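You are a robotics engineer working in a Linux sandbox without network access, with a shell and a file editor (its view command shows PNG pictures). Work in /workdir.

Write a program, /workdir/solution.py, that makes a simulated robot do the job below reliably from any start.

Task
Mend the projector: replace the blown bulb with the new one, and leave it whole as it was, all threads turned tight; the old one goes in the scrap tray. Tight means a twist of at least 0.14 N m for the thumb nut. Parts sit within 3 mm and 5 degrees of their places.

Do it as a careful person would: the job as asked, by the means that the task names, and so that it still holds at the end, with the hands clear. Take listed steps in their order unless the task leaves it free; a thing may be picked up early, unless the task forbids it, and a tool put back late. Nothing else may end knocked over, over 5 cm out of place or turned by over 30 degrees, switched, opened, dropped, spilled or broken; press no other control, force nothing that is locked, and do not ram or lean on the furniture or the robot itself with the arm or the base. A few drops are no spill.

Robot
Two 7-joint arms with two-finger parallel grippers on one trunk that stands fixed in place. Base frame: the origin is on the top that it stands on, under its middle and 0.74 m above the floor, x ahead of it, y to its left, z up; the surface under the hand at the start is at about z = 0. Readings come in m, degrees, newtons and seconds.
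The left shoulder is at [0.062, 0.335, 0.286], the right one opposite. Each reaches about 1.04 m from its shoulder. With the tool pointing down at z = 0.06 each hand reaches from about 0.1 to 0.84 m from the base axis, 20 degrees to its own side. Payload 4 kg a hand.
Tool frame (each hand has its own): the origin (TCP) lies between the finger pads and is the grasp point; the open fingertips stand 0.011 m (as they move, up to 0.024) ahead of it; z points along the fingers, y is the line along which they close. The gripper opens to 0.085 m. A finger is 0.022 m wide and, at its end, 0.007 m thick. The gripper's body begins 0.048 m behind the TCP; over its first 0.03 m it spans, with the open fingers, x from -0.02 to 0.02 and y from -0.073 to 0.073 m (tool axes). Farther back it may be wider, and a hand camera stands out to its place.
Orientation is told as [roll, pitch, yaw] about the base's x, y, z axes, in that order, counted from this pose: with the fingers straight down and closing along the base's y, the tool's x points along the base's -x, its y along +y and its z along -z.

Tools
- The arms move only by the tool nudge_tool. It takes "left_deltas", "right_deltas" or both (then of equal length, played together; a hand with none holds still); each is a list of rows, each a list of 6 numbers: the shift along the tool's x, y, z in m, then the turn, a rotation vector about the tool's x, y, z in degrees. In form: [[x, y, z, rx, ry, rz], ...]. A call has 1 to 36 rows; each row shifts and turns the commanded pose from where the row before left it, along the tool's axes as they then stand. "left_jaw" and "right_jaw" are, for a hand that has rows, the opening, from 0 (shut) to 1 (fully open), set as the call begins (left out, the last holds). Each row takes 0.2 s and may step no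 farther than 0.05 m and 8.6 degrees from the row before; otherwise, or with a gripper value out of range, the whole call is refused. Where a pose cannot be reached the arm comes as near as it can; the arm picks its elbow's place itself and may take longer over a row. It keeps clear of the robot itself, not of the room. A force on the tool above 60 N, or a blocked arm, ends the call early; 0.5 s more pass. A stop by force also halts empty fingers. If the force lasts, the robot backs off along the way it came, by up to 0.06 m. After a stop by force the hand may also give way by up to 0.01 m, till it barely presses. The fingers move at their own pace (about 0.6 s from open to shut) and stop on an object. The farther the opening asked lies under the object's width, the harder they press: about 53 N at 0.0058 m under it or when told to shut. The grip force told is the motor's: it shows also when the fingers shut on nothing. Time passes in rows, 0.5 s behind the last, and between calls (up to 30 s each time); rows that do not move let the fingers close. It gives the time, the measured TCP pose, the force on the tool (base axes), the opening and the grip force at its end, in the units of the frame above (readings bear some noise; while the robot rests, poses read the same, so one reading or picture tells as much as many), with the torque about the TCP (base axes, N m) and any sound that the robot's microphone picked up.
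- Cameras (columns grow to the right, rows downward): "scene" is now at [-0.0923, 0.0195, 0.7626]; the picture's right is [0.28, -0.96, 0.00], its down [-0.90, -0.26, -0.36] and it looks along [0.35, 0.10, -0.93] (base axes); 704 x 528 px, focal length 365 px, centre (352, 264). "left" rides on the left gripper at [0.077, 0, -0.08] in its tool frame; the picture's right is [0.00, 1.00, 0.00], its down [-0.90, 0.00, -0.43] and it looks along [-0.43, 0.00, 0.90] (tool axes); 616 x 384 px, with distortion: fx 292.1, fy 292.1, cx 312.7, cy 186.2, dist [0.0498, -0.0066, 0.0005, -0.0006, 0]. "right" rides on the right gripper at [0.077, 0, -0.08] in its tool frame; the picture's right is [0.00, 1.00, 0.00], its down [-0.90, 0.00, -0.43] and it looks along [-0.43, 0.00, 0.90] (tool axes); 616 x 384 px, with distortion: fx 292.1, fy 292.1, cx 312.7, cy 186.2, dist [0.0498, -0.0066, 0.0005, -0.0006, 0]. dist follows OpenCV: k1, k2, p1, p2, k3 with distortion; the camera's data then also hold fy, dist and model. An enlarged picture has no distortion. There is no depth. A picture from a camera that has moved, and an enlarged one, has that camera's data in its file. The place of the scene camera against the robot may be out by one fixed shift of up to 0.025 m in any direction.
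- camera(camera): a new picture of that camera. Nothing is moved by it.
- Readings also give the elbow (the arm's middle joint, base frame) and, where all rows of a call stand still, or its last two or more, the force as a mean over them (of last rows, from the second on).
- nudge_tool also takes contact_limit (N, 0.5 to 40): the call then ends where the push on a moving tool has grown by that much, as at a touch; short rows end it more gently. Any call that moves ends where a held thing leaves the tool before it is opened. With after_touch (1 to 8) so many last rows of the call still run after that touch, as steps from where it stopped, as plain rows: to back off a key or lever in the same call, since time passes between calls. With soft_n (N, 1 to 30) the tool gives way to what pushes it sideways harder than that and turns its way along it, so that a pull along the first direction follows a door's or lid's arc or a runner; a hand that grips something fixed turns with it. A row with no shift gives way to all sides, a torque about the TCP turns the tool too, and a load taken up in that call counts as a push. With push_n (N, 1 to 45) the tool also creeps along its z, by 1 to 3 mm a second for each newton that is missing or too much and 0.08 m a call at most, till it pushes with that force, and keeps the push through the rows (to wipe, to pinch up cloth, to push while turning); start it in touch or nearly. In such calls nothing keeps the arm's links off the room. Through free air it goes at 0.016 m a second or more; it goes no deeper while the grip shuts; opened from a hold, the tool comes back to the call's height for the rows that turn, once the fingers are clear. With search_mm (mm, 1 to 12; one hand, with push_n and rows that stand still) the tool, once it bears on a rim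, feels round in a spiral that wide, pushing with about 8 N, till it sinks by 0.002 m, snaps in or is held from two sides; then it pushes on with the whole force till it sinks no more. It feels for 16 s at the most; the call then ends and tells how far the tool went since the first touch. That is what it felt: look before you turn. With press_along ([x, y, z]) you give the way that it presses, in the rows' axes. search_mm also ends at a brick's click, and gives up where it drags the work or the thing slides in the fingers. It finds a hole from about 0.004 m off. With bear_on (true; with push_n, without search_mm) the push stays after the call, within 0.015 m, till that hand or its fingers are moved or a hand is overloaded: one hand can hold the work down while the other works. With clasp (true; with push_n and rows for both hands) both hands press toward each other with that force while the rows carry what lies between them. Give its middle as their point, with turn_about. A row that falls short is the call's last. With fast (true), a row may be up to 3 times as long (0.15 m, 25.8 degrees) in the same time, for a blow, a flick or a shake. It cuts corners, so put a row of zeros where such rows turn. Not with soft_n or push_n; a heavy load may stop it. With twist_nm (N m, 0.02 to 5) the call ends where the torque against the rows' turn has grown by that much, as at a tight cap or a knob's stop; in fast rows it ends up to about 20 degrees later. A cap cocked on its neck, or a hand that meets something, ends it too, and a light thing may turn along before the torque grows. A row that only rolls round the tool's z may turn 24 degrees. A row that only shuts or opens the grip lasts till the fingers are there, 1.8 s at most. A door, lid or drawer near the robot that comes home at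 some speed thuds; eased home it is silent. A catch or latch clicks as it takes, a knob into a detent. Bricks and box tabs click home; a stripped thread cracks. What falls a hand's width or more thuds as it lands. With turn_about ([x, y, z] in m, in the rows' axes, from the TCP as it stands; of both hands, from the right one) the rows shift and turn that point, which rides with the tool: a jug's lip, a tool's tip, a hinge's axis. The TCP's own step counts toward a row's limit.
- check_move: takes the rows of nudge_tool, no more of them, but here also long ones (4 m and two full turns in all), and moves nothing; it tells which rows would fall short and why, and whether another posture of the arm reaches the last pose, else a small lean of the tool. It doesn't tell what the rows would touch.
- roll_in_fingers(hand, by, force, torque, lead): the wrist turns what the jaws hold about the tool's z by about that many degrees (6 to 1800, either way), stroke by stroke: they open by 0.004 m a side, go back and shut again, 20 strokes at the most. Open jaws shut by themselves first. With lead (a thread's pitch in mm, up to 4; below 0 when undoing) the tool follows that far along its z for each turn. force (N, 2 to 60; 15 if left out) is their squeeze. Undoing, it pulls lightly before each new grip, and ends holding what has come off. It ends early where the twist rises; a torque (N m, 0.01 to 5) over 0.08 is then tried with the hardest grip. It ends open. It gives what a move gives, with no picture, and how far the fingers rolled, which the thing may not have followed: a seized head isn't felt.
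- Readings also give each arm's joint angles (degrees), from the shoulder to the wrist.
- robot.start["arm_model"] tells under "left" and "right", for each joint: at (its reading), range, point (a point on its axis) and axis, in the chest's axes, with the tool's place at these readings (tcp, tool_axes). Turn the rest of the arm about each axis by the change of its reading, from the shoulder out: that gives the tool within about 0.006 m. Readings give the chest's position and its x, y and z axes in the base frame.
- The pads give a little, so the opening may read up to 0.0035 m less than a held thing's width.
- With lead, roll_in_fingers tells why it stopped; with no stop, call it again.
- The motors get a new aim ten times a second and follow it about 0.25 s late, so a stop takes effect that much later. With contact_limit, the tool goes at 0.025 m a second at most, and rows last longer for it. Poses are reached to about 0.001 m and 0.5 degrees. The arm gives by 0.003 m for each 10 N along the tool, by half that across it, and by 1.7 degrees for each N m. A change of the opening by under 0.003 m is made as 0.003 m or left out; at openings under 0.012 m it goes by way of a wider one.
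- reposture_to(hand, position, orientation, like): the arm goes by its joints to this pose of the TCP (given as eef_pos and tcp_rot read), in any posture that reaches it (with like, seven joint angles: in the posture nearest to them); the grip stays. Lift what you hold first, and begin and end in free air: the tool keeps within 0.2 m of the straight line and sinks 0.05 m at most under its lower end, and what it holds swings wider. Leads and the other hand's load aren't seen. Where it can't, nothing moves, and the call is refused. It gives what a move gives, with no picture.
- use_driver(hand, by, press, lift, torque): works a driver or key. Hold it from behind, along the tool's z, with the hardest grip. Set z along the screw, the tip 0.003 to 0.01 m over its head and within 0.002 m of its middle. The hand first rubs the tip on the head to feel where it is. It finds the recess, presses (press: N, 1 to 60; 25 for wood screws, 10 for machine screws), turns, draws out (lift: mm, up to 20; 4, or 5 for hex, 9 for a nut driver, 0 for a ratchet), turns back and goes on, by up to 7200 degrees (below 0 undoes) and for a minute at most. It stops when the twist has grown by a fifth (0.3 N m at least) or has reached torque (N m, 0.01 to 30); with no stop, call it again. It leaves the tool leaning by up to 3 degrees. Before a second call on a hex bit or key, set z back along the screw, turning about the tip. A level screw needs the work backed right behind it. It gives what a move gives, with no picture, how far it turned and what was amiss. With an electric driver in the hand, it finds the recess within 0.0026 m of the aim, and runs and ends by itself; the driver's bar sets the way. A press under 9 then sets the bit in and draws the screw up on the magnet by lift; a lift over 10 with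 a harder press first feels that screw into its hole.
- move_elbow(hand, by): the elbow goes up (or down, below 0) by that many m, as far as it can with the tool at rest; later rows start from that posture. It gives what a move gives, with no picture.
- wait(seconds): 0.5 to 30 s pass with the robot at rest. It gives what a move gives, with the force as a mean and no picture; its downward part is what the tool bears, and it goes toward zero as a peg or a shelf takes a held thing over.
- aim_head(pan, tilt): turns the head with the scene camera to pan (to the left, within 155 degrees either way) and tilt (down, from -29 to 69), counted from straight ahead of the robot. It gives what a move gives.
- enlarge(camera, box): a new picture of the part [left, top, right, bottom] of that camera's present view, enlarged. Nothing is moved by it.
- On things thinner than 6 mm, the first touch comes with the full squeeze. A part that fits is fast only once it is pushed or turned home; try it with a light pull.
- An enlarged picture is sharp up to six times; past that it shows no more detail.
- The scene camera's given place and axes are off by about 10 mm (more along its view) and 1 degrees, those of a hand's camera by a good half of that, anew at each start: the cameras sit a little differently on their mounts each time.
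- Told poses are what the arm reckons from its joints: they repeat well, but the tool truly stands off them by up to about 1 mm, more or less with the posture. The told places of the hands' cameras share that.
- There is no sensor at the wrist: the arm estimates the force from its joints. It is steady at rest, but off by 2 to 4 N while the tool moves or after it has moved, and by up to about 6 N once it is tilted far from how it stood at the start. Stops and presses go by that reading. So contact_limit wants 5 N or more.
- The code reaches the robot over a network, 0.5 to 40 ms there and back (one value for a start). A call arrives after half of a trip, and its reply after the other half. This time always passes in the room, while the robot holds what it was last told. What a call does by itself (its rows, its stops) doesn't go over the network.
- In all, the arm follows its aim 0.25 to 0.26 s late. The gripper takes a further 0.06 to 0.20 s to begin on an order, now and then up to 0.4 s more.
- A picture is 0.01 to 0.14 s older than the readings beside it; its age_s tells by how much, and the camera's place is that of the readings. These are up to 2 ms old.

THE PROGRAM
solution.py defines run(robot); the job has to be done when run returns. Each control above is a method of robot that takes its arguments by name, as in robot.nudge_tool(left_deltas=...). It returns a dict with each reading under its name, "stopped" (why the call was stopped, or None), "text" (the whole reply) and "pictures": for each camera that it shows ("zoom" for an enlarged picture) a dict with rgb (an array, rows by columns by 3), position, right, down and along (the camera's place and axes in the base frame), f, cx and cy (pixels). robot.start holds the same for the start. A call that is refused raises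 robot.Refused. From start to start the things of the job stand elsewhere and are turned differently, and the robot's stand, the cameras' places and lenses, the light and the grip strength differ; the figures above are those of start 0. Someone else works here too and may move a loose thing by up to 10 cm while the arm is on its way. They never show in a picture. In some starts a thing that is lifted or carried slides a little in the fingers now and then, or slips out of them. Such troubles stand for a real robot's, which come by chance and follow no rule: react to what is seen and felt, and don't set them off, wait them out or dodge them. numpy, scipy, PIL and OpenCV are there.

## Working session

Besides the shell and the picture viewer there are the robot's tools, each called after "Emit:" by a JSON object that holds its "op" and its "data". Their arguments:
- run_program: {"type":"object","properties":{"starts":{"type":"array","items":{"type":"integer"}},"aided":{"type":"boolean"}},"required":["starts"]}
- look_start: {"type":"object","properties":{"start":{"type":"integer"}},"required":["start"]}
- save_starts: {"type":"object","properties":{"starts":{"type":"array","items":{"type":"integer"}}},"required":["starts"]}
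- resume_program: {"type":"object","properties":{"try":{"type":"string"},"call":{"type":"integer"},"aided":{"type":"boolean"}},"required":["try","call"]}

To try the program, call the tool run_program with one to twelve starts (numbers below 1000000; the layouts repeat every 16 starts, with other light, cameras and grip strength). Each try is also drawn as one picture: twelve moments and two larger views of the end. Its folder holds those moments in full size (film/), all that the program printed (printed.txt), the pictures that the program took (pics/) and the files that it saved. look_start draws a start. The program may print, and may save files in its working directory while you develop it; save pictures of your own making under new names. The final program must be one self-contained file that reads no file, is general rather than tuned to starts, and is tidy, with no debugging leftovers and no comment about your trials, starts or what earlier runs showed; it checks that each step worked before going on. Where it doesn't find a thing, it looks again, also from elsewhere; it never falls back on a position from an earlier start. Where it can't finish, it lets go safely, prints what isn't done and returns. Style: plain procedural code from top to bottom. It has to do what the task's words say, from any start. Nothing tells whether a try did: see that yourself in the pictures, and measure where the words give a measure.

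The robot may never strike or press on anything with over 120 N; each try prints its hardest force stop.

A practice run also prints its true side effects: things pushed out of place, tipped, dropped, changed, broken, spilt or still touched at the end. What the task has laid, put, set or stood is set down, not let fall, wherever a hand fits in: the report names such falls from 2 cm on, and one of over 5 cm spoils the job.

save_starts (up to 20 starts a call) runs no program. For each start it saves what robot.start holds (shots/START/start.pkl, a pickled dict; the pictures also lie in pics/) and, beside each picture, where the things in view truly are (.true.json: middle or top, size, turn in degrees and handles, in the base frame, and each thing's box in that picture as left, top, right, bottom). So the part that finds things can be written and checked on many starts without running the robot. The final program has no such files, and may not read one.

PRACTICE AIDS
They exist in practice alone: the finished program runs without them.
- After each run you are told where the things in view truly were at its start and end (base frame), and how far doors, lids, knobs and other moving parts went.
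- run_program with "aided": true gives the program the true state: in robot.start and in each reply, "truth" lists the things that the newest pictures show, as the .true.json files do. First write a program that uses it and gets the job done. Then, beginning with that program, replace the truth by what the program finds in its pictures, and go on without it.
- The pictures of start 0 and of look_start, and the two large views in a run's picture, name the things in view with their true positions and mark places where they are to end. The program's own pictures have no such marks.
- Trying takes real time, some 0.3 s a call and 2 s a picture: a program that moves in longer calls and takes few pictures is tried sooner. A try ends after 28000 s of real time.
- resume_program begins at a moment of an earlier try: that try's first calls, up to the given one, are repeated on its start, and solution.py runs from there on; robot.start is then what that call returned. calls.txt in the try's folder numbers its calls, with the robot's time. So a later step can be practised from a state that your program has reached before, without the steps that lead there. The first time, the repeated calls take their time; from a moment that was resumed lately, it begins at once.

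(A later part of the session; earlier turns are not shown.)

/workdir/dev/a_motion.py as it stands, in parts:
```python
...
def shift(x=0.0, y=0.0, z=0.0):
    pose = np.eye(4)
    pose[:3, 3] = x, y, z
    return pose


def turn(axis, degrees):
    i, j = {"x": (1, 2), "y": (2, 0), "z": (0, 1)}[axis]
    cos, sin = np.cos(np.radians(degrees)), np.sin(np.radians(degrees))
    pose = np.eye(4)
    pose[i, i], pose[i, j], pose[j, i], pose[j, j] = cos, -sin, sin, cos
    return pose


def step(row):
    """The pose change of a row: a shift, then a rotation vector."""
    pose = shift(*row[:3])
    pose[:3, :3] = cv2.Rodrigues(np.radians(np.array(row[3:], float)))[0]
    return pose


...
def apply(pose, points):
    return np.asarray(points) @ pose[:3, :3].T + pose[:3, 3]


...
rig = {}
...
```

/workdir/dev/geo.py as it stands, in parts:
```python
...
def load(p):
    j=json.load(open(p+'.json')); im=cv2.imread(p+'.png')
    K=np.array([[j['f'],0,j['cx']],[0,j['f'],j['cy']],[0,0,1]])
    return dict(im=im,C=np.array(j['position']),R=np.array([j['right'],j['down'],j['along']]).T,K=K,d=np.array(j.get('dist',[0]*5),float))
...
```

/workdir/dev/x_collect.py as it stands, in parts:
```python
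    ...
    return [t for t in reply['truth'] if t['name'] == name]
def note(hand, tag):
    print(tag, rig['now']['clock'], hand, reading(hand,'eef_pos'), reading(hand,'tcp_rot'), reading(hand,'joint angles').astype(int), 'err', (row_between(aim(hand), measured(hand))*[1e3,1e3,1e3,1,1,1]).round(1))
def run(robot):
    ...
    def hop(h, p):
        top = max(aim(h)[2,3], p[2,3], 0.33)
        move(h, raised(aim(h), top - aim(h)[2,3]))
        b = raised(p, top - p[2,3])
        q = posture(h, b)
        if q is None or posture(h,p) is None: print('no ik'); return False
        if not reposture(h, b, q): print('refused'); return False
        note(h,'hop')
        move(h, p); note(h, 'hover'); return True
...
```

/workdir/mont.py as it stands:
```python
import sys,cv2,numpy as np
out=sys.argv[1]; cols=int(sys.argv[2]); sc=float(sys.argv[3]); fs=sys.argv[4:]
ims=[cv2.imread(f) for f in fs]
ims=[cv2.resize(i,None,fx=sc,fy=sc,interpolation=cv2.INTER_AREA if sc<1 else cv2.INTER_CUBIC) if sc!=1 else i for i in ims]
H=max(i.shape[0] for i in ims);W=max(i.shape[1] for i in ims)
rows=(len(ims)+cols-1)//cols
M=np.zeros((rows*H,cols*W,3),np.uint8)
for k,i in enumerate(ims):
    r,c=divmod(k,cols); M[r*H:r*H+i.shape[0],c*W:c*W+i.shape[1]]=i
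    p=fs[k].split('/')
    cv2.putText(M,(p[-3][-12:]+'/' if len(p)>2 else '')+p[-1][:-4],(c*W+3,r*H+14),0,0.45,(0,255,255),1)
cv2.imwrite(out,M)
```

View /workdir/pics/m1.png

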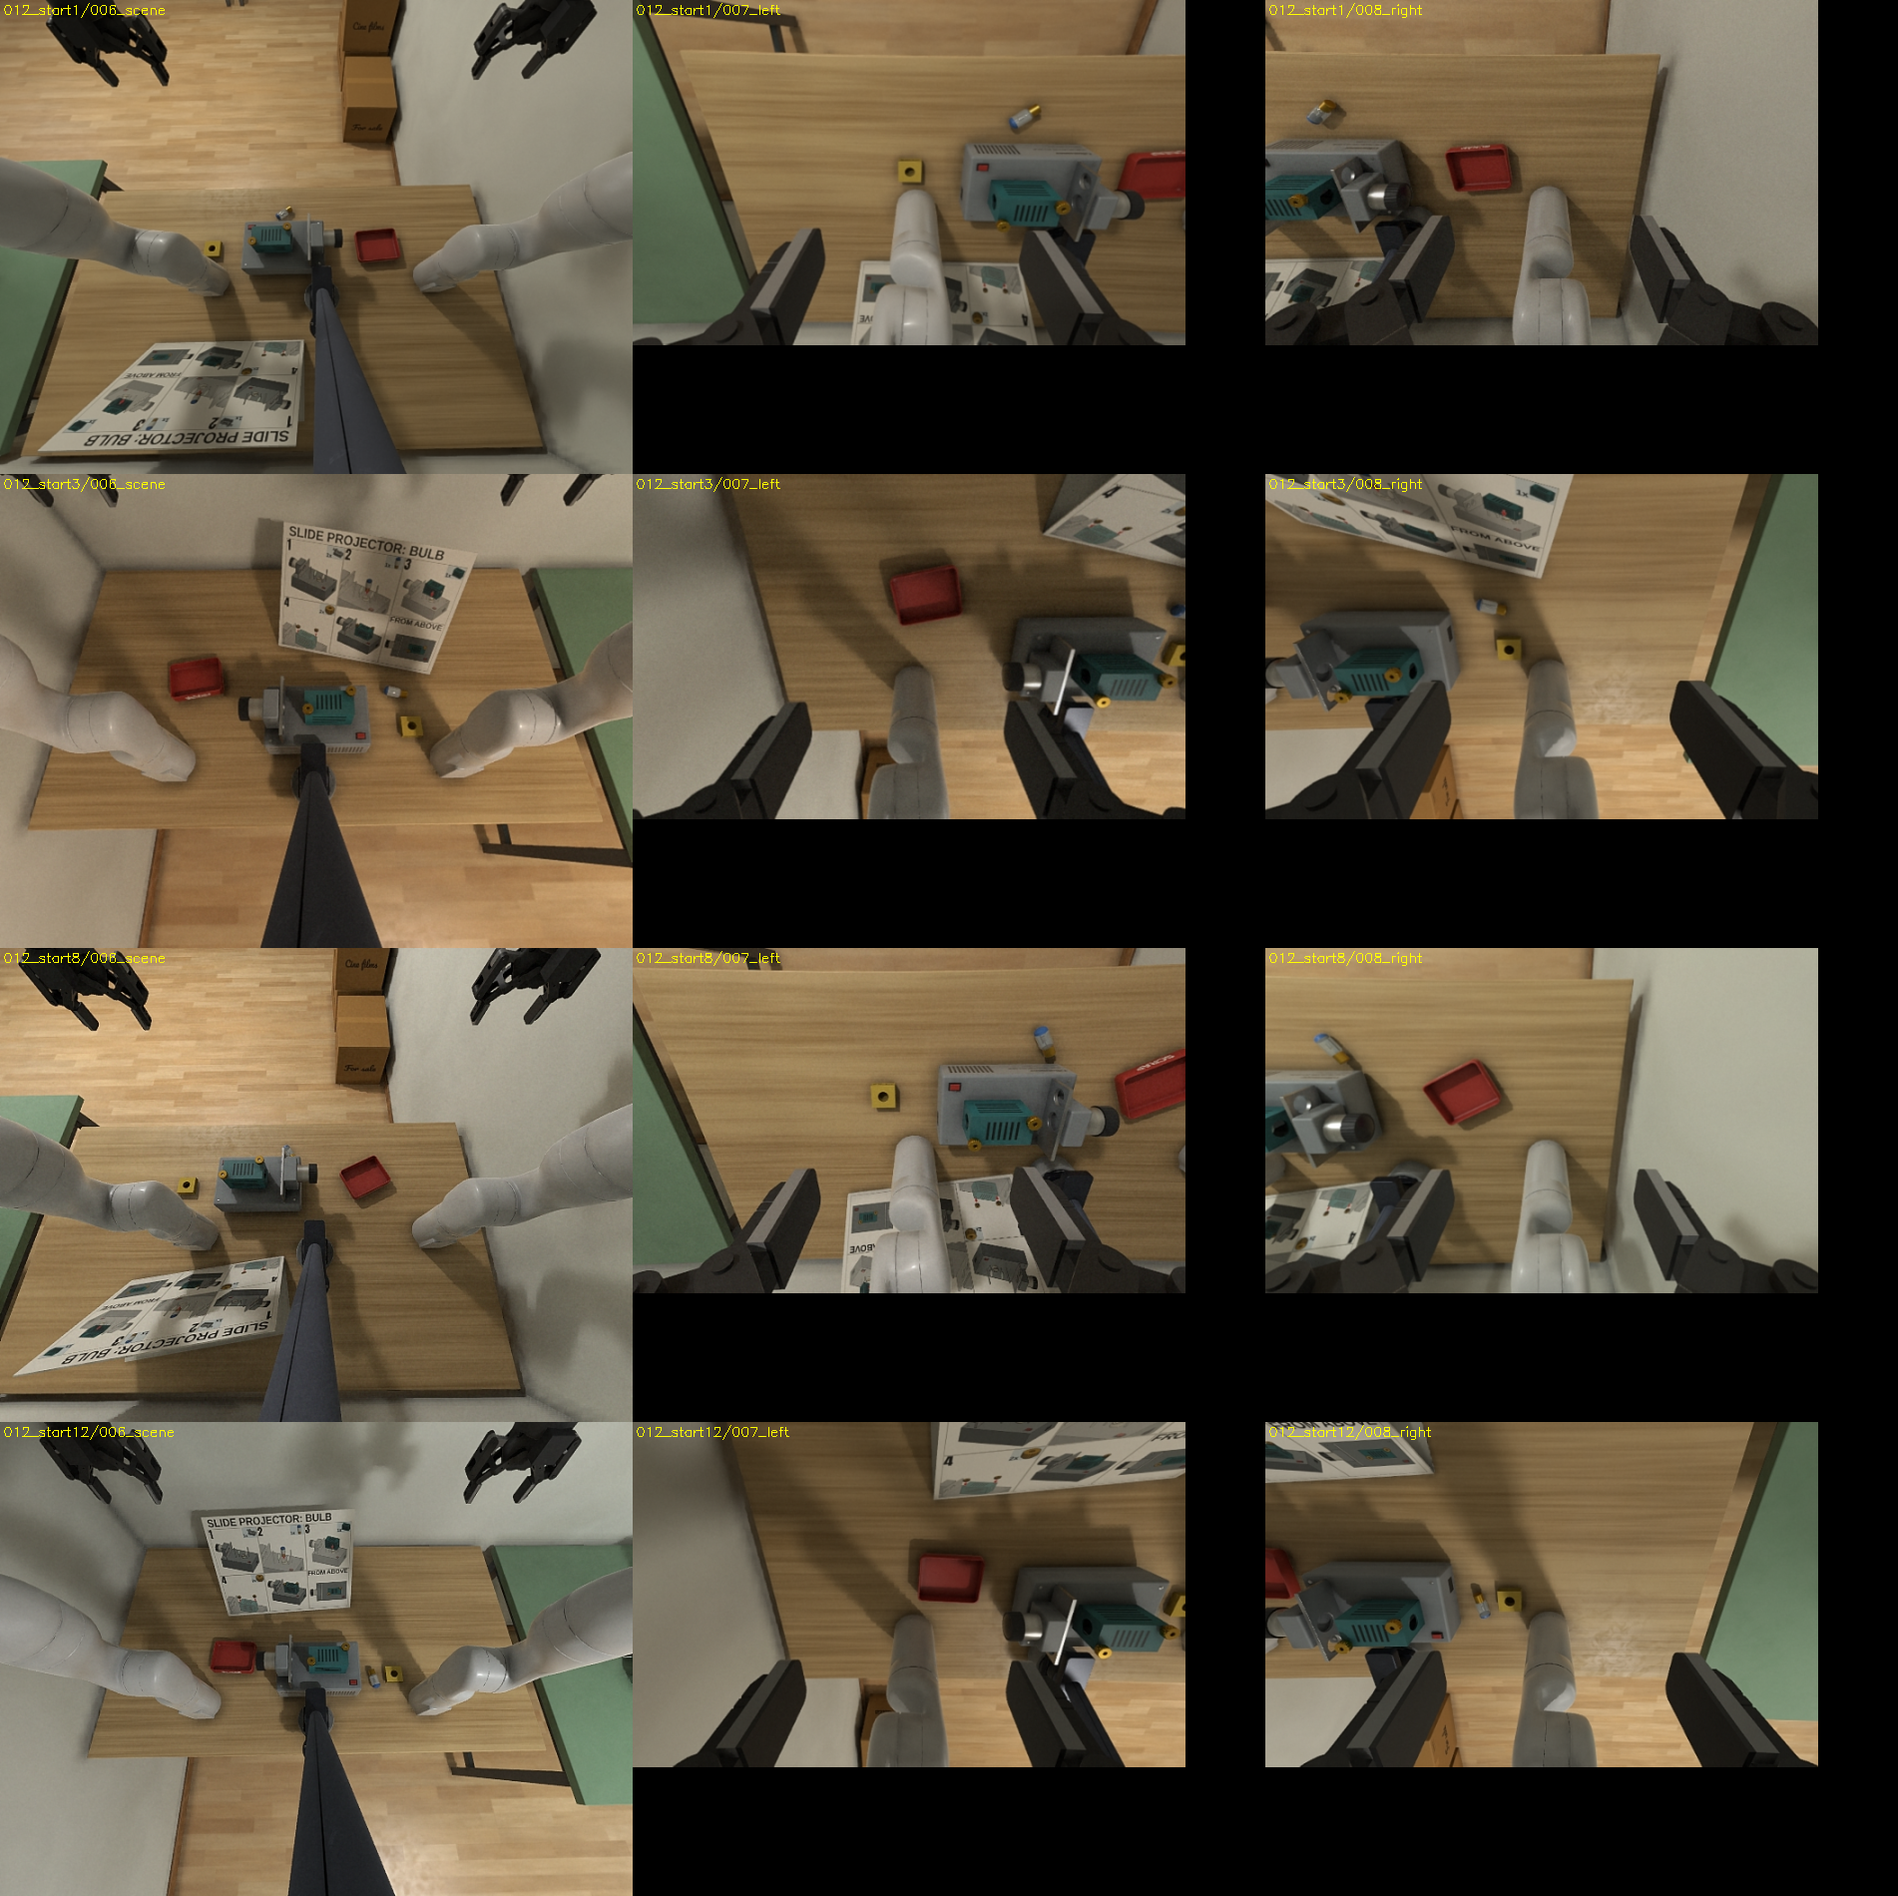

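```bash
cd /workdir; sed -i 's/top = max(aim(h)\[2,3\], p\[2,3\], 0.33)/top = max(p[2,3], 0.34)/' dev/x_collect.py; sed -i "s/^def note(hand, tag):/def note(hand, tag):\n    return/" dev/x_collect.py; cat dev/a_motion.py dev/x_collect.py > solution.py
```

```text
(no output)
```

Emit:
{"op": "run_program", "data": {"starts": [16,18,20,21,22,23,25,26,27,29,30,31], "aided": true}}

```text
start 16: the program ran to its end; ended at 43 s after 21 calls; force stops 0; side effects: none; picture: runs/013_start16/film.png
truly, at the start (base frame, m): lamp hood middle [0.15, -0.035, 0.113], turned -90.0 degrees; new bulb middle [0.045, -0.24, 0.013], turned 155.0 degrees; thumb nut middle [0.13, 0.01, 0.155], turned -90.0 degrees; thumb nut middle [0.17, -0.08, 0.155], turned -90.0 degrees; proj scrap top [0.249, 0.281, 0.004], turned -81.0 degrees; leaflet middle [0.405, -0.067, 0.133], turned -97.0 degrees; scrap tray middle [0.249, 0.281, 0.014], turned -81.0 degrees; slide projector middle [0.15, 0.014, 0.08], turned -90.0 degrees; bulb holder middle [0.14, -0.245, 0.009], turned -90.0 degrees
truly, at the end (base frame, m): lamp hood middle [0.15, -0.035, 0.113], turned -90.0 degrees; new bulb middle [0.045, -0.24, 0.013], turned 155.0 degrees; thumb nut middle [0.13, 0.01, 0.155], turned -90.0 degrees; thumb nut middle [0.17, -0.08, 0.155], turned -90.0 degrees; proj scrap top [0.249, 0.281, 0.004], turned -81.0 degrees
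True
True
{'lamp hood': [0.15, -0.035, 0.113], 'new bulb': [0.045, -0.24, 0.013], 'thumb nut': [0.17, -0.08, 0.155], 'proj scrap': None}

start 18: the program ran to its end; ended at 55 s after 25 calls; force stops 0; side effects: none; picture: runs/013_start18/film.png
truly, at the start (base frame, m): lamp hood middle [0.15, 0.135, 0.113], turned 90.0 degrees; new bulb middle [0.3, 0.177, 0.013], turned 114.0 degrees; thumb nut middle [0.17, 0.09, 0.155], turned 90.0 degrees; thumb nut middle [0.13, 0.18, 0.155], turned 90.0 degrees; proj scrap top [0.064, -0.166, 0.004], turned 99.0 degrees
truly, at the end (base frame, m): lamp hood middle [0.15, 0.135, 0.113], turned 90.0 degrees; new bulb middle [0.3, 0.177, 0.013], turned 114.0 degrees; thumb nut middle [0.17, 0.09, 0.155], turned 90.0 degrees; thumb nut middle [0.13, 0.18, 0.155], turned 90.0 degrees; proj scrap top [0.064, -0.166, 0.004], turned 99.0 degrees
True
True
{'lamp hood': [0.15, 0.135, 0.113], 'new bulb': [0.3, 0.177, 0.013], 'thumb nut': [0.13, 0.18, 0.155], 'proj scrap': None}

start 20: the program ran to its end; ended at 61 s after 25 calls; force stops 0; side effects: none; picture: runs/013_start20/film.png
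truly, at the start (base frame, m): lamp hood middle [0.15, -0.035, 0.113], turned -90.0 degrees; new bulb middle [0.004, -0.144, 0.013], turned 100.0 degrees; thumb nut middle [0.13, 0.01, 0.155], turned -90.0 degrees; thumb nut middle [0.17, -0.08, 0.155], turned -90.0 degrees; proj scrap top [0.211, 0.302, 0.004], turned -66.0 degrees; leaflet middle [0.482, -0.09, 0.133], turned -109.0 degrees; slide projector middle [0.15, 0.014, 0.08], turned -90.0 degrees
truly, at the end (base frame, m): lamp hood middle [0.15, -0.035, 0.113], turned -90.0 degrees; new bulb middle [0.004, -0.144, 0.013], turned 100.0 degrees; thumb nut middle [0.13, 0.01, 0.155], turned -90.0 degrees; thumb nut middle [0.17, -0.08, 0.155], turned -90.0 degrees; proj scrap top [0.211, 0.302, 0.004], turned -66.0 degrees
True
True
{'lamp hood': [0.15, -0.035, 0.113], 'new bulb': [0.004, -0.144, 0.013], 'thumb nut': [0.17, -0.08, 0.155], 'proj scrap': None}

start 21: the program ran to its end; ended at 44 s after 22 calls; force stops 0; side effects: none; picture: runs/013_start21/film.png
truly, at the start (base frame, m): lamp hood middle [0.15, 0.135, 0.113], turned 90.0 degrees; new bulb middle [0.229, 0.41, 0.013], turned 51.0 degrees; thumb nut middle [0.17, 0.09, 0.155], turned 90.0 degrees; thumb nut middle [0.13, 0.18, 0.155], turned 90.0 degrees; proj scrap top [0.214, -0.192, 0.004], turned 82.0 degrees
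truly, at the end (base frame, m): lamp hood middle [0.15, 0.135, 0.113], turned 90.0 degrees; new bulb middle [0.229, 0.41, 0.013], turned 51.0 degrees; thumb nut middle [0.17, 0.09, 0.155], turned 90.0 degrees; thumb nut middle [0.13, 0.18, 0.155], turned 90.0 degrees; proj scrap top [0.214, -0.192, 0.004], turned 82.0 degrees
True
True
{'lamp hood': [0.15, 0.135, 0.113], 'new bulb': [0.229, 0.41, 0.013], 'thumb nut': [0.13, 0.18, 0.155], 'proj scrap': None}
no ik

start 22: the program ran to its end; ended at 65 s after 29 calls; force stops 0; side effects: none; picture: runs/013_start22/film.png
truly, at the start (base frame, m): lamp hood middle [0.15, -0.035, 0.113], turned -90.0 degrees; new bulb middle [0.273, -0.112, 0.013], turned 177.0 degrees; thumb nut middle [0.13, 0.01, 0.155], turned -90.0 degrees; thumb nut middle [0.17, -0.08, 0.155], turned -90.0 degrees; proj scrap top [0.307, 0.287, 0.004], turned -82.0 degrees; scrap tray middle [0.307, 0.287, 0.014], turned -82.0 degrees; leaflet middle [0.475, -0.151, 0.133], turned -79.0 degrees; slide projector middle [0.15, 0.014, 0.08], turned -90.0 degrees
truly, at the end (base frame, m): lamp hood middle [0.15, -0.035, 0.113], turned -90.0 degrees; new bulb middle [0.273, -0.112, 0.013], turned 177.0 degrees; thumb nut middle [0.13, 0.01, 0.155], turned -90.0 degrees; thumb nut middle [0.17, -0.08, 0.155], turned -90.0 degrees; proj scrap top [0.307, 0.287, 0.004], turned -82.0 degrees; leaflet middle [0.475, -0.151, 0.133], turned -79.0 degrees; scrap tray middle [0.307, 0.287, 0.014], turned -82.0 degrees
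True
True
{'lamp hood': [0.15, -0.035, 0.113], 'new bulb': [0.273, -0.112, 0.013], 'thumb nut': [0.17, -0.08, 0.155], 'proj scrap': None, 'leaflet': [0.475, -0.151, 0.133], 'scrap tray': [0.307, 0.287, 0.014]}

start 23: the program ran to its end; ended at 59 s after 29 calls; force stops 0; side effects: none; picture: runs/013_start23/film.png
truly, at the start (base frame, m): lamp hood middle [0.2, -0.015, 0.113], turned 90.0 degrees; new bulb middle [0.109, 0.146, 0.013], turned 90.0 degrees; thumb nut middle [0.22, -0.06, 0.155], turned 90.0 degrees; thumb nut middle [0.18, 0.03, 0.155], turned 90.0 degrees; proj scrap top [0.272, -0.321, 0.004], turned 96.0 degrees; scrap tray middle [0.272, -0.321, 0.014], turned 96.0 degrees; slide projector middle [0.2, -0.064, 0.08], turned 90.0 degrees
truly, at the end (base frame, m): lamp hood middle [0.2, -0.015, 0.113], turned 90.0 degrees; new bulb middle [0.109, 0.146, 0.013], turned 90.0 degrees; thumb nut middle [0.22, -0.06, 0.155], turned 90.0 degrees; thumb nut middle [0.18, 0.03, 0.155], turned 90.0 degrees; proj scrap top [0.272, -0.321, 0.004], turned 96.0 degrees; scrap tray middle [0.272, -0.321, 0.014], turned 96.0 degrees
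True
True
{'lamp hood': [0.2, -0.015, 0.113], 'new bulb': [0.109, 0.146, 0.013], 'thumb nut': [0.18, 0.03, 0.155], 'proj scrap': None, 'scrap tray': [0.272, -0.321, 0.014]}

start 25: the program ran to its end; ended at 44 s after 22 calls; force stops 0; side effects: none; picture: runs/013_start25/film.png
truly, at the start (base frame, m): lamp hood middle [0.2, 0.185, 0.113], turned 90.0 degrees; new bulb middle [0.29, 0.315, 0.013], turned -13.0 degrees; thumb nut middle [0.22, 0.14, 0.155], turned 90.0 degrees; thumb nut middle [0.18, 0.23, 0.155], turned 90.0 degrees; proj scrap top [0.272, -0.173, 0.004], turned 87.0 degrees; bulb holder middle [0.21, 0.395, 0.009], turned 90.0 degrees
truly, at the end (base frame, m): lamp hood middle [0.2, 0.185, 0.113], turned 90.0 degrees; new bulb middle [0.29, 0.315, 0.013], turned -13.0 degrees; thumb nut middle [0.22, 0.14, 0.155], turned 90.0 degrees; thumb nut middle [0.18, 0.23, 0.155], turned 90.0 degrees; proj scrap top [0.272, -0.173, 0.004], turned 87.0 degrees
True
True
{'lamp hood': [0.2, 0.185, 0.113], 'new bulb': [0.29, 0.315, 0.013], 'thumb nut': [0.18, 0.23, 0.155], 'proj scrap': None}
no ik

start 26: the program ran to its end; ended at 42 s after 21 calls; force stops 0; side effects: none; picture: runs/013_start26/film.png
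truly, at the start (base frame, m): lamp hood middle [0.2, 0.135, 0.113], turned 90.0 degrees; new bulb middle [0.071, 0.206, 0.013], turned -44.0 degrees; thumb nut middle [0.22, 0.09, 0.155], turned 90.0 degrees; thumb nut middle [0.18, 0.18, 0.155], turned 90.0 degrees; proj scrap top [0.125, -0.179, 0.004], turned 117.0 degrees; slide projector middle [0.2, 0.086, 0.08], turned 90.0 degrees; bulb holder middle [0.21, 0.345, 0.009], turned 90.0 degrees; scrap tray middle [0.125, -0.179, 0.014], turned 117.0 degrees
truly, at the end (base frame, m): lamp hood middle [0.2, 0.135, 0.113], turned 90.0 degrees; new bulb middle [0.071, 0.206, 0.013], turned -44.0 degrees; thumb nut middle [0.22, 0.09, 0.155], turned 90.0 degrees; thumb nut middle [0.18, 0.18, 0.155], turned 90.0 degrees; proj scrap top [0.125, -0.179, 0.004], turned 117.0 degrees
True
True
{'lamp hood': [0.2, 0.135, 0.113], 'new bulb': [0.071, 0.206, 0.013], 'thumb nut': [0.18, 0.18, 0.155], 'proj scrap': None}

start 27: the program ran to its end; ended at 54 s after 25 calls; force stops 0; side effects: none; picture: runs/013_start27/film.png
truly, at the start (base frame, m): lamp hood middle [0.15, 0.135, 0.113], turned 90.0 degrees; new bulb middle [0.019, 0.174, 0.013], turned 103.0 degrees; thumb nut middle [0.17, 0.09, 0.155], turned 90.0 degrees; thumb nut middle [0.13, 0.18, 0.155], turned 90.0 degrees; proj scrap top [0.085, -0.185, 0.004], turned 96.0 degrees; slide projector middle [0.15, 0.086, 0.08], turned 90.0 degrees; bulb holder middle [0.16, 0.345, 0.009], turned 90.0 degrees
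truly, at the end (base frame, m): lamp hood middle [0.15, 0.135, 0.113], turned 90.0 degrees; new bulb middle [0.019, 0.174, 0.013], turned 103.0 degrees; thumb nut middle [0.17, 0.09, 0.155], turned 90.0 degrees; thumb nut middle [0.13, 0.18, 0.155], turned 90.0 degrees; proj scrap top [0.085, -0.185, 0.004], turned 96.0 degrees
True
True
{'lamp hood': [0.15, 0.135, 0.113], 'new bulb': [0.019, 0.174, 0.013], 'thumb nut': [0.13, 0.18, 0.155], 'proj scrap': None}

start 29: the program ran to its end; ended at 43 s after 22 calls; force stops 0; side effects: none; picture: runs/013_start29/film.png
truly, at the start (base frame, m): lamp hood middle [0.2, 0.185, 0.113], turned 90.0 degrees; new bulb middle [0.295, 0.493, 0.013], turned -49.0 degrees; thumb nut middle [0.22, 0.14, 0.155], turned 90.0 degrees; thumb nut middle [0.18, 0.23, 0.155], turned 90.0 degrees; proj scrap top [0.198, -0.143, 0.004], turned 103.0 degrees; slide projector middle [0.2, 0.136, 0.08], turned 90.0 degrees; scrap tray middle [0.198, -0.143, 0.014], turned 103.0 degrees
truly, at the end (base frame, m): lamp hood middle [0.2, 0.185, 0.113], turned 90.0 degrees; new bulb middle [0.295, 0.493, 0.013], turned -49.0 degrees; thumb nut middle [0.22, 0.14, 0.155], turned 90.0 degrees; thumb nut middle [0.18, 0.23, 0.155], turned 90.0 degrees; proj scrap top [0.198, -0.143, 0.004], turned 103.0 degrees
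True
True
{'lamp hood': [0.2, 0.185, 0.113], 'new bulb': [0.295, 0.493, 0.013], 'thumb nut': [0.18, 0.23, 0.155], 'proj scrap': None}
no ik

start 30: the program ran to its end; ended at 43 s after 22 calls; force stops 0; side effects: none; picture: runs/013_start30/film.png
truly, at the start (base frame, m): lamp hood middle [0.15, 0.135, 0.113], turned 90.0 degrees; new bulb middle [0.286, 0.324, 0.013], turned -83.0 degrees; thumb nut middle [0.17, 0.09, 0.155], turned 90.0 degrees; thumb nut middle [0.13, 0.18, 0.155], turned 90.0 degrees; proj scrap top [0.228, -0.203, 0.004], turned 64.0 degrees; slide projector middle [0.15, 0.086, 0.08], turned 90.0 degrees
truly, at the end (base frame, m): lamp hood middle [0.15, 0.135, 0.113], turned 90.0 degrees; new bulb middle [0.286, 0.324, 0.013], turned -83.0 degrees; thumb nut middle [0.17, 0.09, 0.155], turned 90.0 degrees; thumb nut middle [0.13, 0.18, 0.155], turned 90.0 degrees; proj scrap top [0.228, -0.203, 0.004], turned 64.0 degrees
True
True
{'lamp hood': [0.15, 0.135, 0.113], 'new bulb': [0.286, 0.324, 0.013], 'thumb nut': [0.13, 0.18, 0.155], 'proj scrap': None}
no ik

start 31: the program crashed; ended at 52 s after 23 calls; force stops 0; side effects: none; picture: runs/013_start31/film.png
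truly, at the start (base frame, m): lamp hood middle [0.15, -0.035, 0.113], turned -90.0 degrees; new bulb middle [0.224, -0.21, 0.013], turned 5.0 degrees; thumb nut middle [0.13, 0.01, 0.155], turned -90.0 degrees; thumb nut middle [0.17, -0.08, 0.155], turned -90.0 degrees; proj scrap top [0.26, 0.287, 0.004], turned -101.0 degrees; leaflet middle [0.47, -0.071, 0.133], turned -110.0 degrees; slide projector middle [0.15, 0.014, 0.08], turned -90.0 degrees; scrap tray middle [0.26, 0.287, 0.014], turned -101.0 degrees
truly, at the end (base frame, m): lamp hood middle [0.15, -0.035, 0.113], turned -90.0 degrees; new bulb middle [0.224, -0.21, 0.013], turned 5.0 degrees; thumb nut middle [0.13, 0.01, 0.155], turned -90.0 degrees; thumb nut middle [0.17, -0.08, 0.155], turned -90.0 degrees; proj scrap top [0.26, 0.287, 0.004], turned -101.0 degrees; bulb holder middle [0.14, -0.245, 0.009], turned -90.0 degrees; slide projector middle [0.15, 0.014, 0.08], turned -90.0 degrees; leaflet middle [0.47, -0.071, 0.133], turned -110.0 degrees
True
True
{'lamp hood': [0.15, -0.035, 0.113], 'new bulb': [0.224, -0.21, 0.013], 'thumb nut': [0.17, -0.08, 0.155], 'proj scrap': None}
Traceback (most recent call last):
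  File "solution.py", line 319, in run
    hop(h, park_pose(h))
    ~~~^^^^^^^^^^^^^^^^^
  File "solution.py", line 295, in hop
    move(h, raised(aim(h), top - aim(h)[2,3]))
    ~~~~^^^^^^^^^^^^^^^^^^^^^^^^^^^^^^^^^^^^^^
  File "solution.py", line 240, in move
    return play(hand, line(aim(hand), pose, stride), width, **limits)
  File "solution.py", line 228, in play
    if stopped_as_asked(hand, reply):
       ~~~~~~~~~~~~~~~~^^^^^^^^^^^^^
  File "solution.py", line 215, in stopped_as_asked
    raise RuntimeError("the %s hand stopped: %s" % (hand, why))
RuntimeError: the left hand stopped: out of reach
```

```bash
cd /workdir; tail -8 runs/013_start31/calls.txt | cut -c1-400; ls runs/013_start31/ runs/013_start31/pics | tr '\n' ' '; python3 mont.py pics/m1.png 3 1 $(for s in 18 20 23 27 31; do ls runs/013_start$s/pics/*.png | grep -v /000_ | sed -n '4p;7p;9p'; done)
```

```text
16 32.6 s camera
17 36.2 s nudge_tool
18 36.2 s camera
19 36.9 s nudge_tool
20 48.0 s reposture_to
21 49.9 s nudge_tool
22 49.9 s camera
23 52.5 s nudge_tool
runs/013_start31/: calls.txt film film.png pics printed.txt solution.py  runs/013_start31/pics: 000_left.json 000_left.png 000_right.json 000_right.png 000_scene.json 000_scene.png 006_scene.json 006_scene.png 007_left.json 007_left.png 008_right.json 008_right.png 013_left.json 013_left.png 015_left.json 015_left.png 018_left.json 018_left.png 020_left.json 020_left.png 022_left.json 022_left.png 028_left.json 028_left.png 
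```

View /workdir/pics/m1.png

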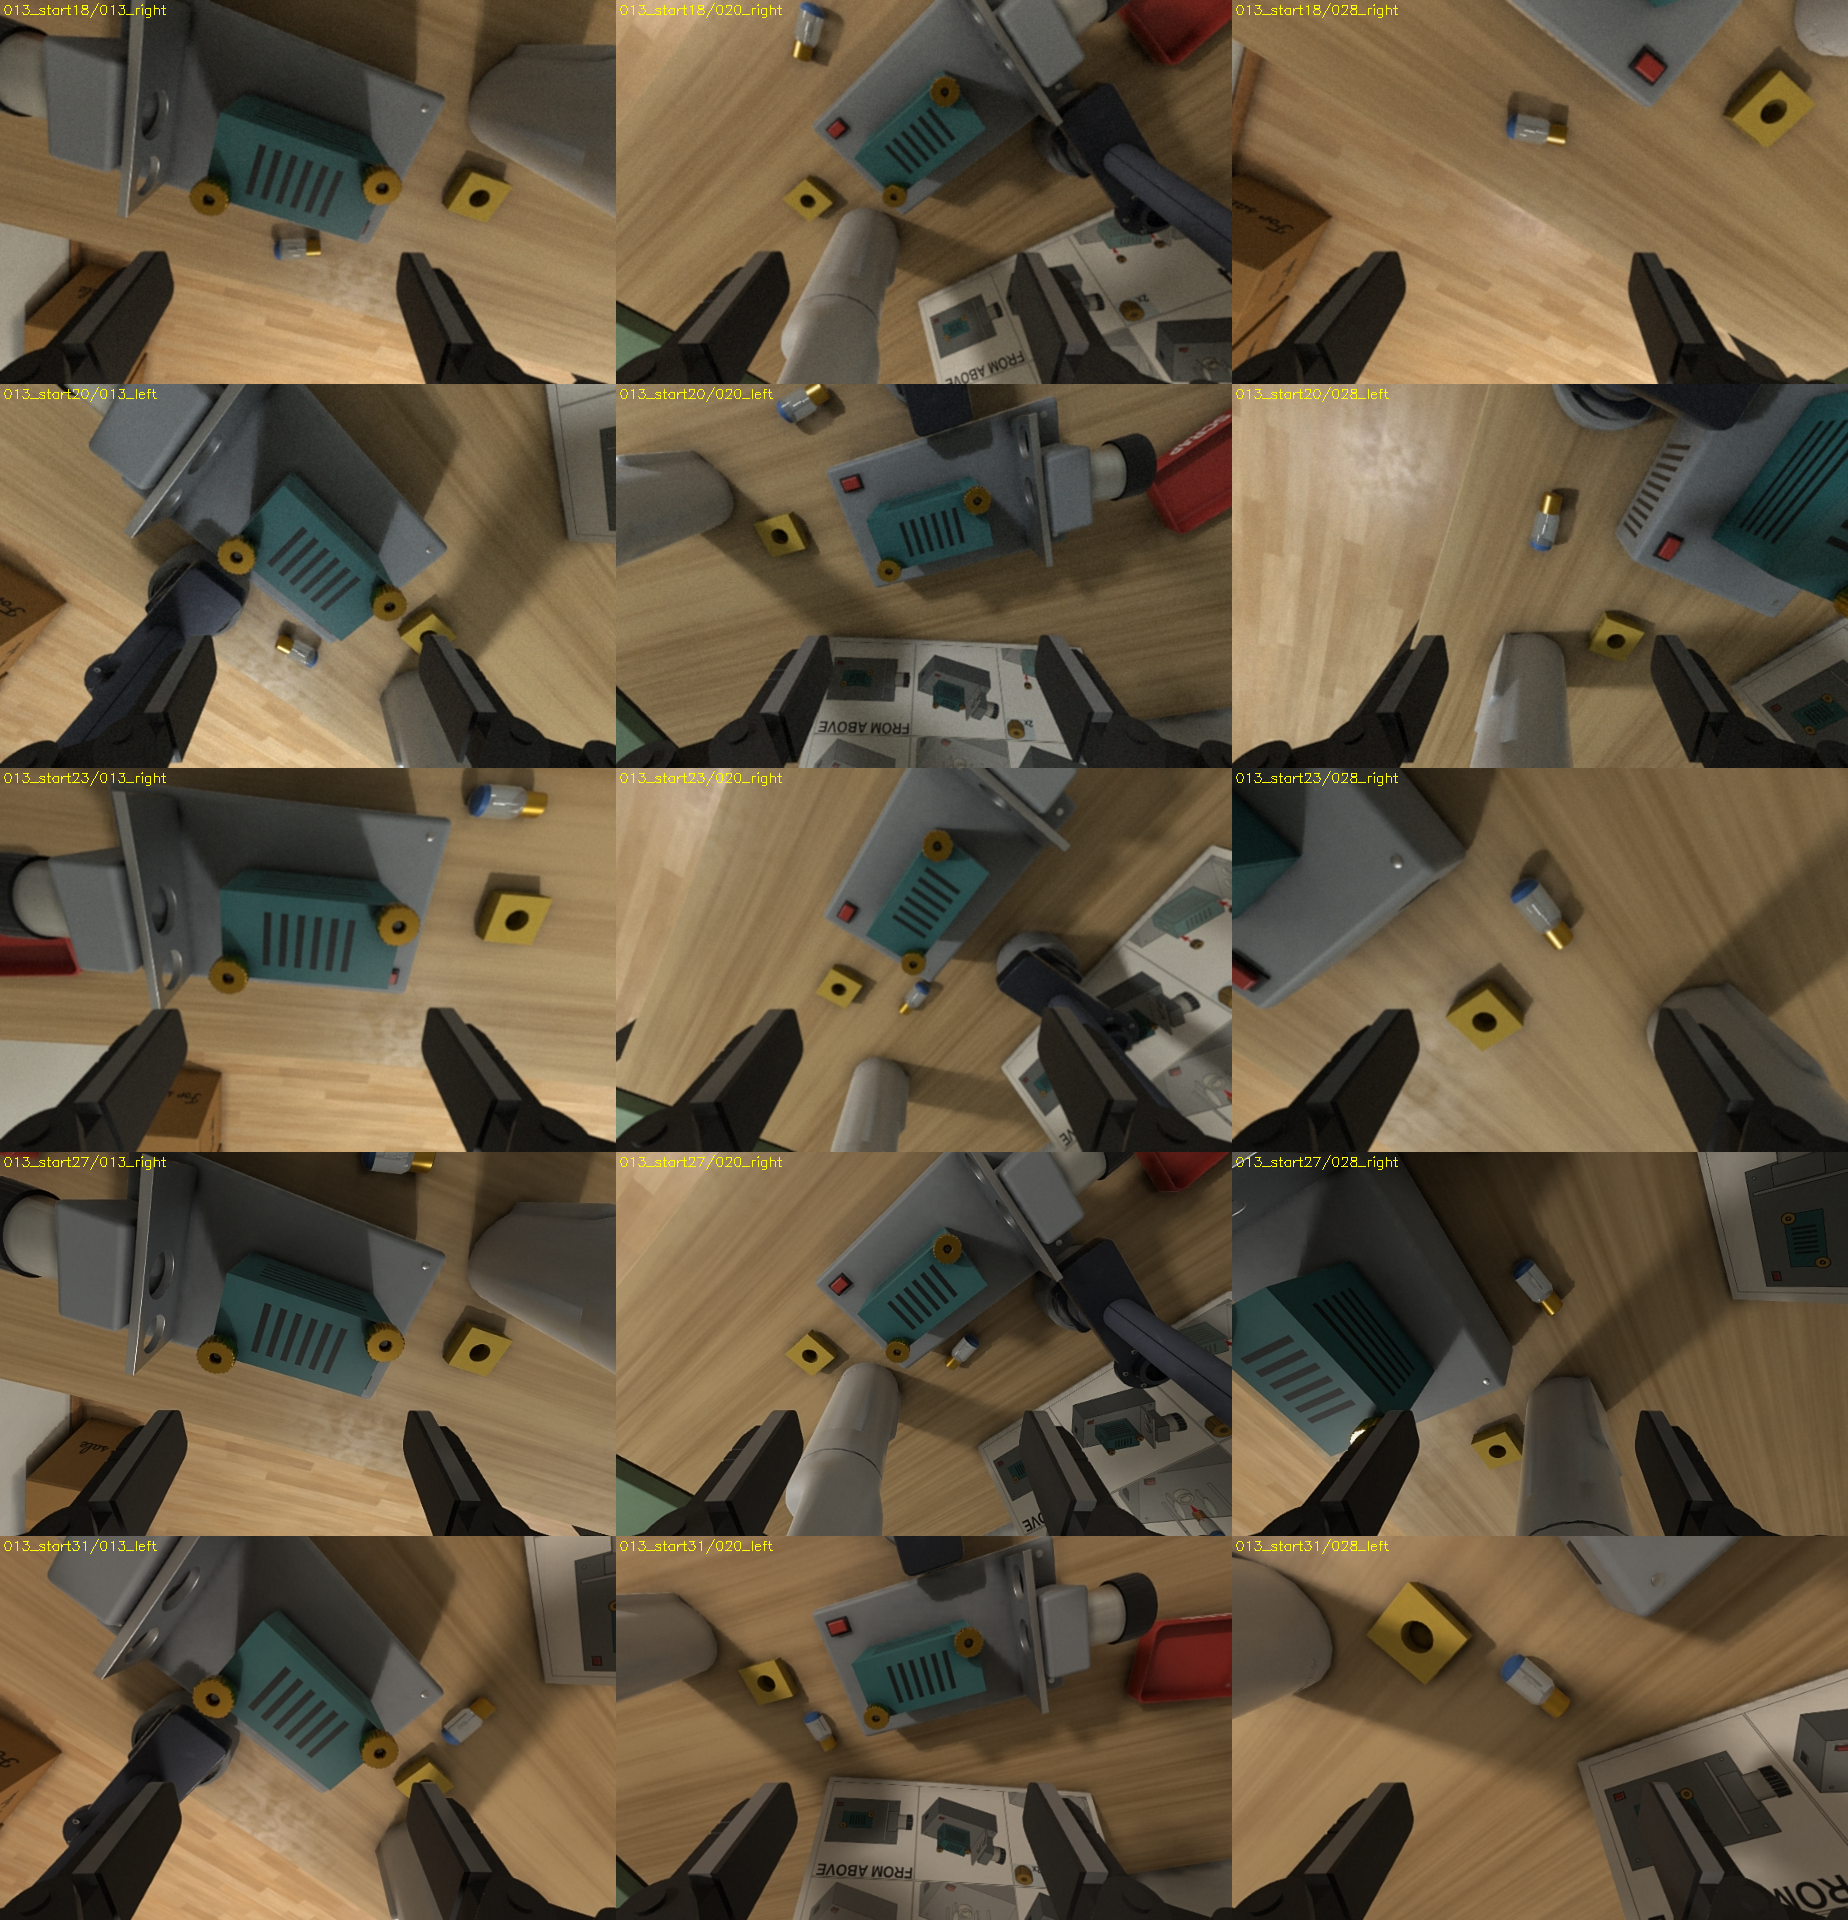

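```bash
cd /workdir; cat > dev/b0_view.py <<'E'
# ----------------------------------------------------------------------------- pictures


def make_view(camera, picture):
    mount = shift(*picture["position"])
    mount[:3, :3] = np.array([picture["right"], picture["down"], picture["along"]]).T
    level = np.log(cv2.GaussianBlur(picture["rgb"].astype(np.float32), (0, 0), 0.8) + 10)
    red, green, blue = cv2.split(level)
    return {"camera": camera, "mount": mount, "size": red.shape[::-1], "focal": picture["f"],
            "centre": np.array([picture["cx"], picture["cy"]]),
            "dist": np.array(picture.get("dist", np.zeros(5)), float),
            "teal": (green + blue) / 2 - red, "red": red - green, "brass": (red + green) / 2 - blue,
            "blue": blue - (red + green) / 2, "light": (red + green + blue) / 3}


def camera_pose(view):
    return view["mount"] @ step(rig["camera error"][view["camera"]])


def project(view, points):
    """Pixels of points; those behind the camera land far outside the picture."""
    pose = camera_pose(view)
    local = (np.atleast_2d(points) - pose[:3, 3]) @ pose[:3, :3]
    x, y = np.clip(local[:, :2] / np.maximum(local[:, 2:], 1e-3), -2.5, 2.5).T
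    k1, k2, p1, p2, k3 = view["dist"]
    r2 = x * x + y * y
    gain = 1 + r2 * (k1 + r2 * (k2 + r2 * k3))
    bent = np.c_[x * gain + 2 * p1 * x * y + p2 * (r2 + 2 * x * x),
                 y * gain + 2 * p2 * x * y + p1 * (r2 + 2 * y * y)]
    return bent * view["focal"] + view["centre"]


def sample(image, pixels):
    grid = np.asarray(pixels, np.float32)
    return cv2.remap(image, grid[..., 0], grid[..., 1], cv2.INTER_LINEAR, borderMode=cv2.BORDER_REPLICATE)


E
cat > dev/off.py <<'E'
import json,glob,os,re
def loadpic(path):
    path=path.replace('.png','').replace('.json','')
    j=json.load(open(path+'.json')); j['rgb']=cv2.imread(path+'.png')[...,::-1].copy(); return j
def loadview(path,cam=None):
    p=loadpic(path); cam=cam or re.search(r'_(left|right|scene|zoom)',os.path.basename(path)).group(1)
    v=make_view(cam,p); v['bgr']=p['rgb'][...,::-1].copy(); v['path']=path; return v
def reset():
    rig['camera error']={c:np.zeros(6) for c in('left','right','scene')}
reset()
TRUE={}
for s in range(16):
    T={}
    for f in glob.glob(f'/workdir/shots/{s}/pics/*.true.json'):
        for t in json.load(open(f))['things']: T[t['name']]=t
    TRUE[s]=T
RUNS=sorted(glob.glob('/workdir/runs/01[23]_start*'))
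def startno(r): return int(r.split('start')[-1])
def pics(r): return sorted(p for p in glob.glob(r+'/pics/*.png') if '/000_' not in p)
def true_projector(s):
    t=TRUE[s%16]['lamp hood']; return shift(t['centre'][0],t['centre'][1],0)@turn('z',t['yaw']+180)
def rectify(v,T,z,ur,vr,res):
    u,w=np.meshgrid(np.arange(*ur,res),np.arange(vr[1],vr[0],-res))
    px=project(v,apply(T,np.c_[u.ravel(),w.ravel(),np.full(u.size,z)])).reshape(*u.shape,2)
    return sample(v['bgr'],px)
def tile(ims,cols):
    H=max(i.shape[0] for i in ims);W=max(i.shape[1] for i in ims); rows=(len(ims)+cols-1)//cols
    M=np.zeros((rows*H,cols*W,3),np.uint8)
    for k,i in enumerate(ims):
        r,c=divmod(k,cols); M[r*H:r*H+i.shape[0],c*W:c*W+i.shape[1]]=i
    return M
np.set_printoptions(precision=4,suppress=True,linewidth=160)
E
cat > dev/t1.py <<'E'
for f in ('a_motion','b0_view','off'): exec(open(f'/workdir/dev/{f}.py').read())
m=np.load('dev/m0.npy'); print(m)
rig['camera error']['left']=np.r_[m[:3],np.degrees(m[3:])]
T=true_projector(0)
ims=[]
v=loadview('runs/006_start0/pics/081_left.png')
def grid(im,ur,vr,res):
    for u in np.arange(np.ceil(ur[0]*100)/100,ur[1],0.01): x=int(round((u-ur[0])/res)); im[:,x]=im[:,x]*0.6+(102 if abs(u)<1e-6 else 50)
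    for w in np.arange(np.ceil(vr[0]*100)/100,vr[1]-1e-6,0.01): y=min(int(round((vr[1]-w)/res)),len(im)-1); im[y]=im[y]*0.6+(102 if abs(w)<1e-6 else 50)
    return im
ims.append(grid(rectify(v,T,0.148,(-.07,.07),(-.04,.04),.00015),(-.07,.07),(-.04,.04),.00015))
v=loadview('runs/006_start0/pics/098_left.png')
ims.append(grid(rectify(v,T,0.078,(-.11,.13),(-.09,.09),.00026),(-.11,.13),(-.09,.09),.00026))
cv2.imwrite('pics/m1.png',tile(ims,2))
E
python3 dev/t1.py
```

```text
[-0.0001 -0.0003  0.0043 -0.0045  0.0152  0.0042]
```

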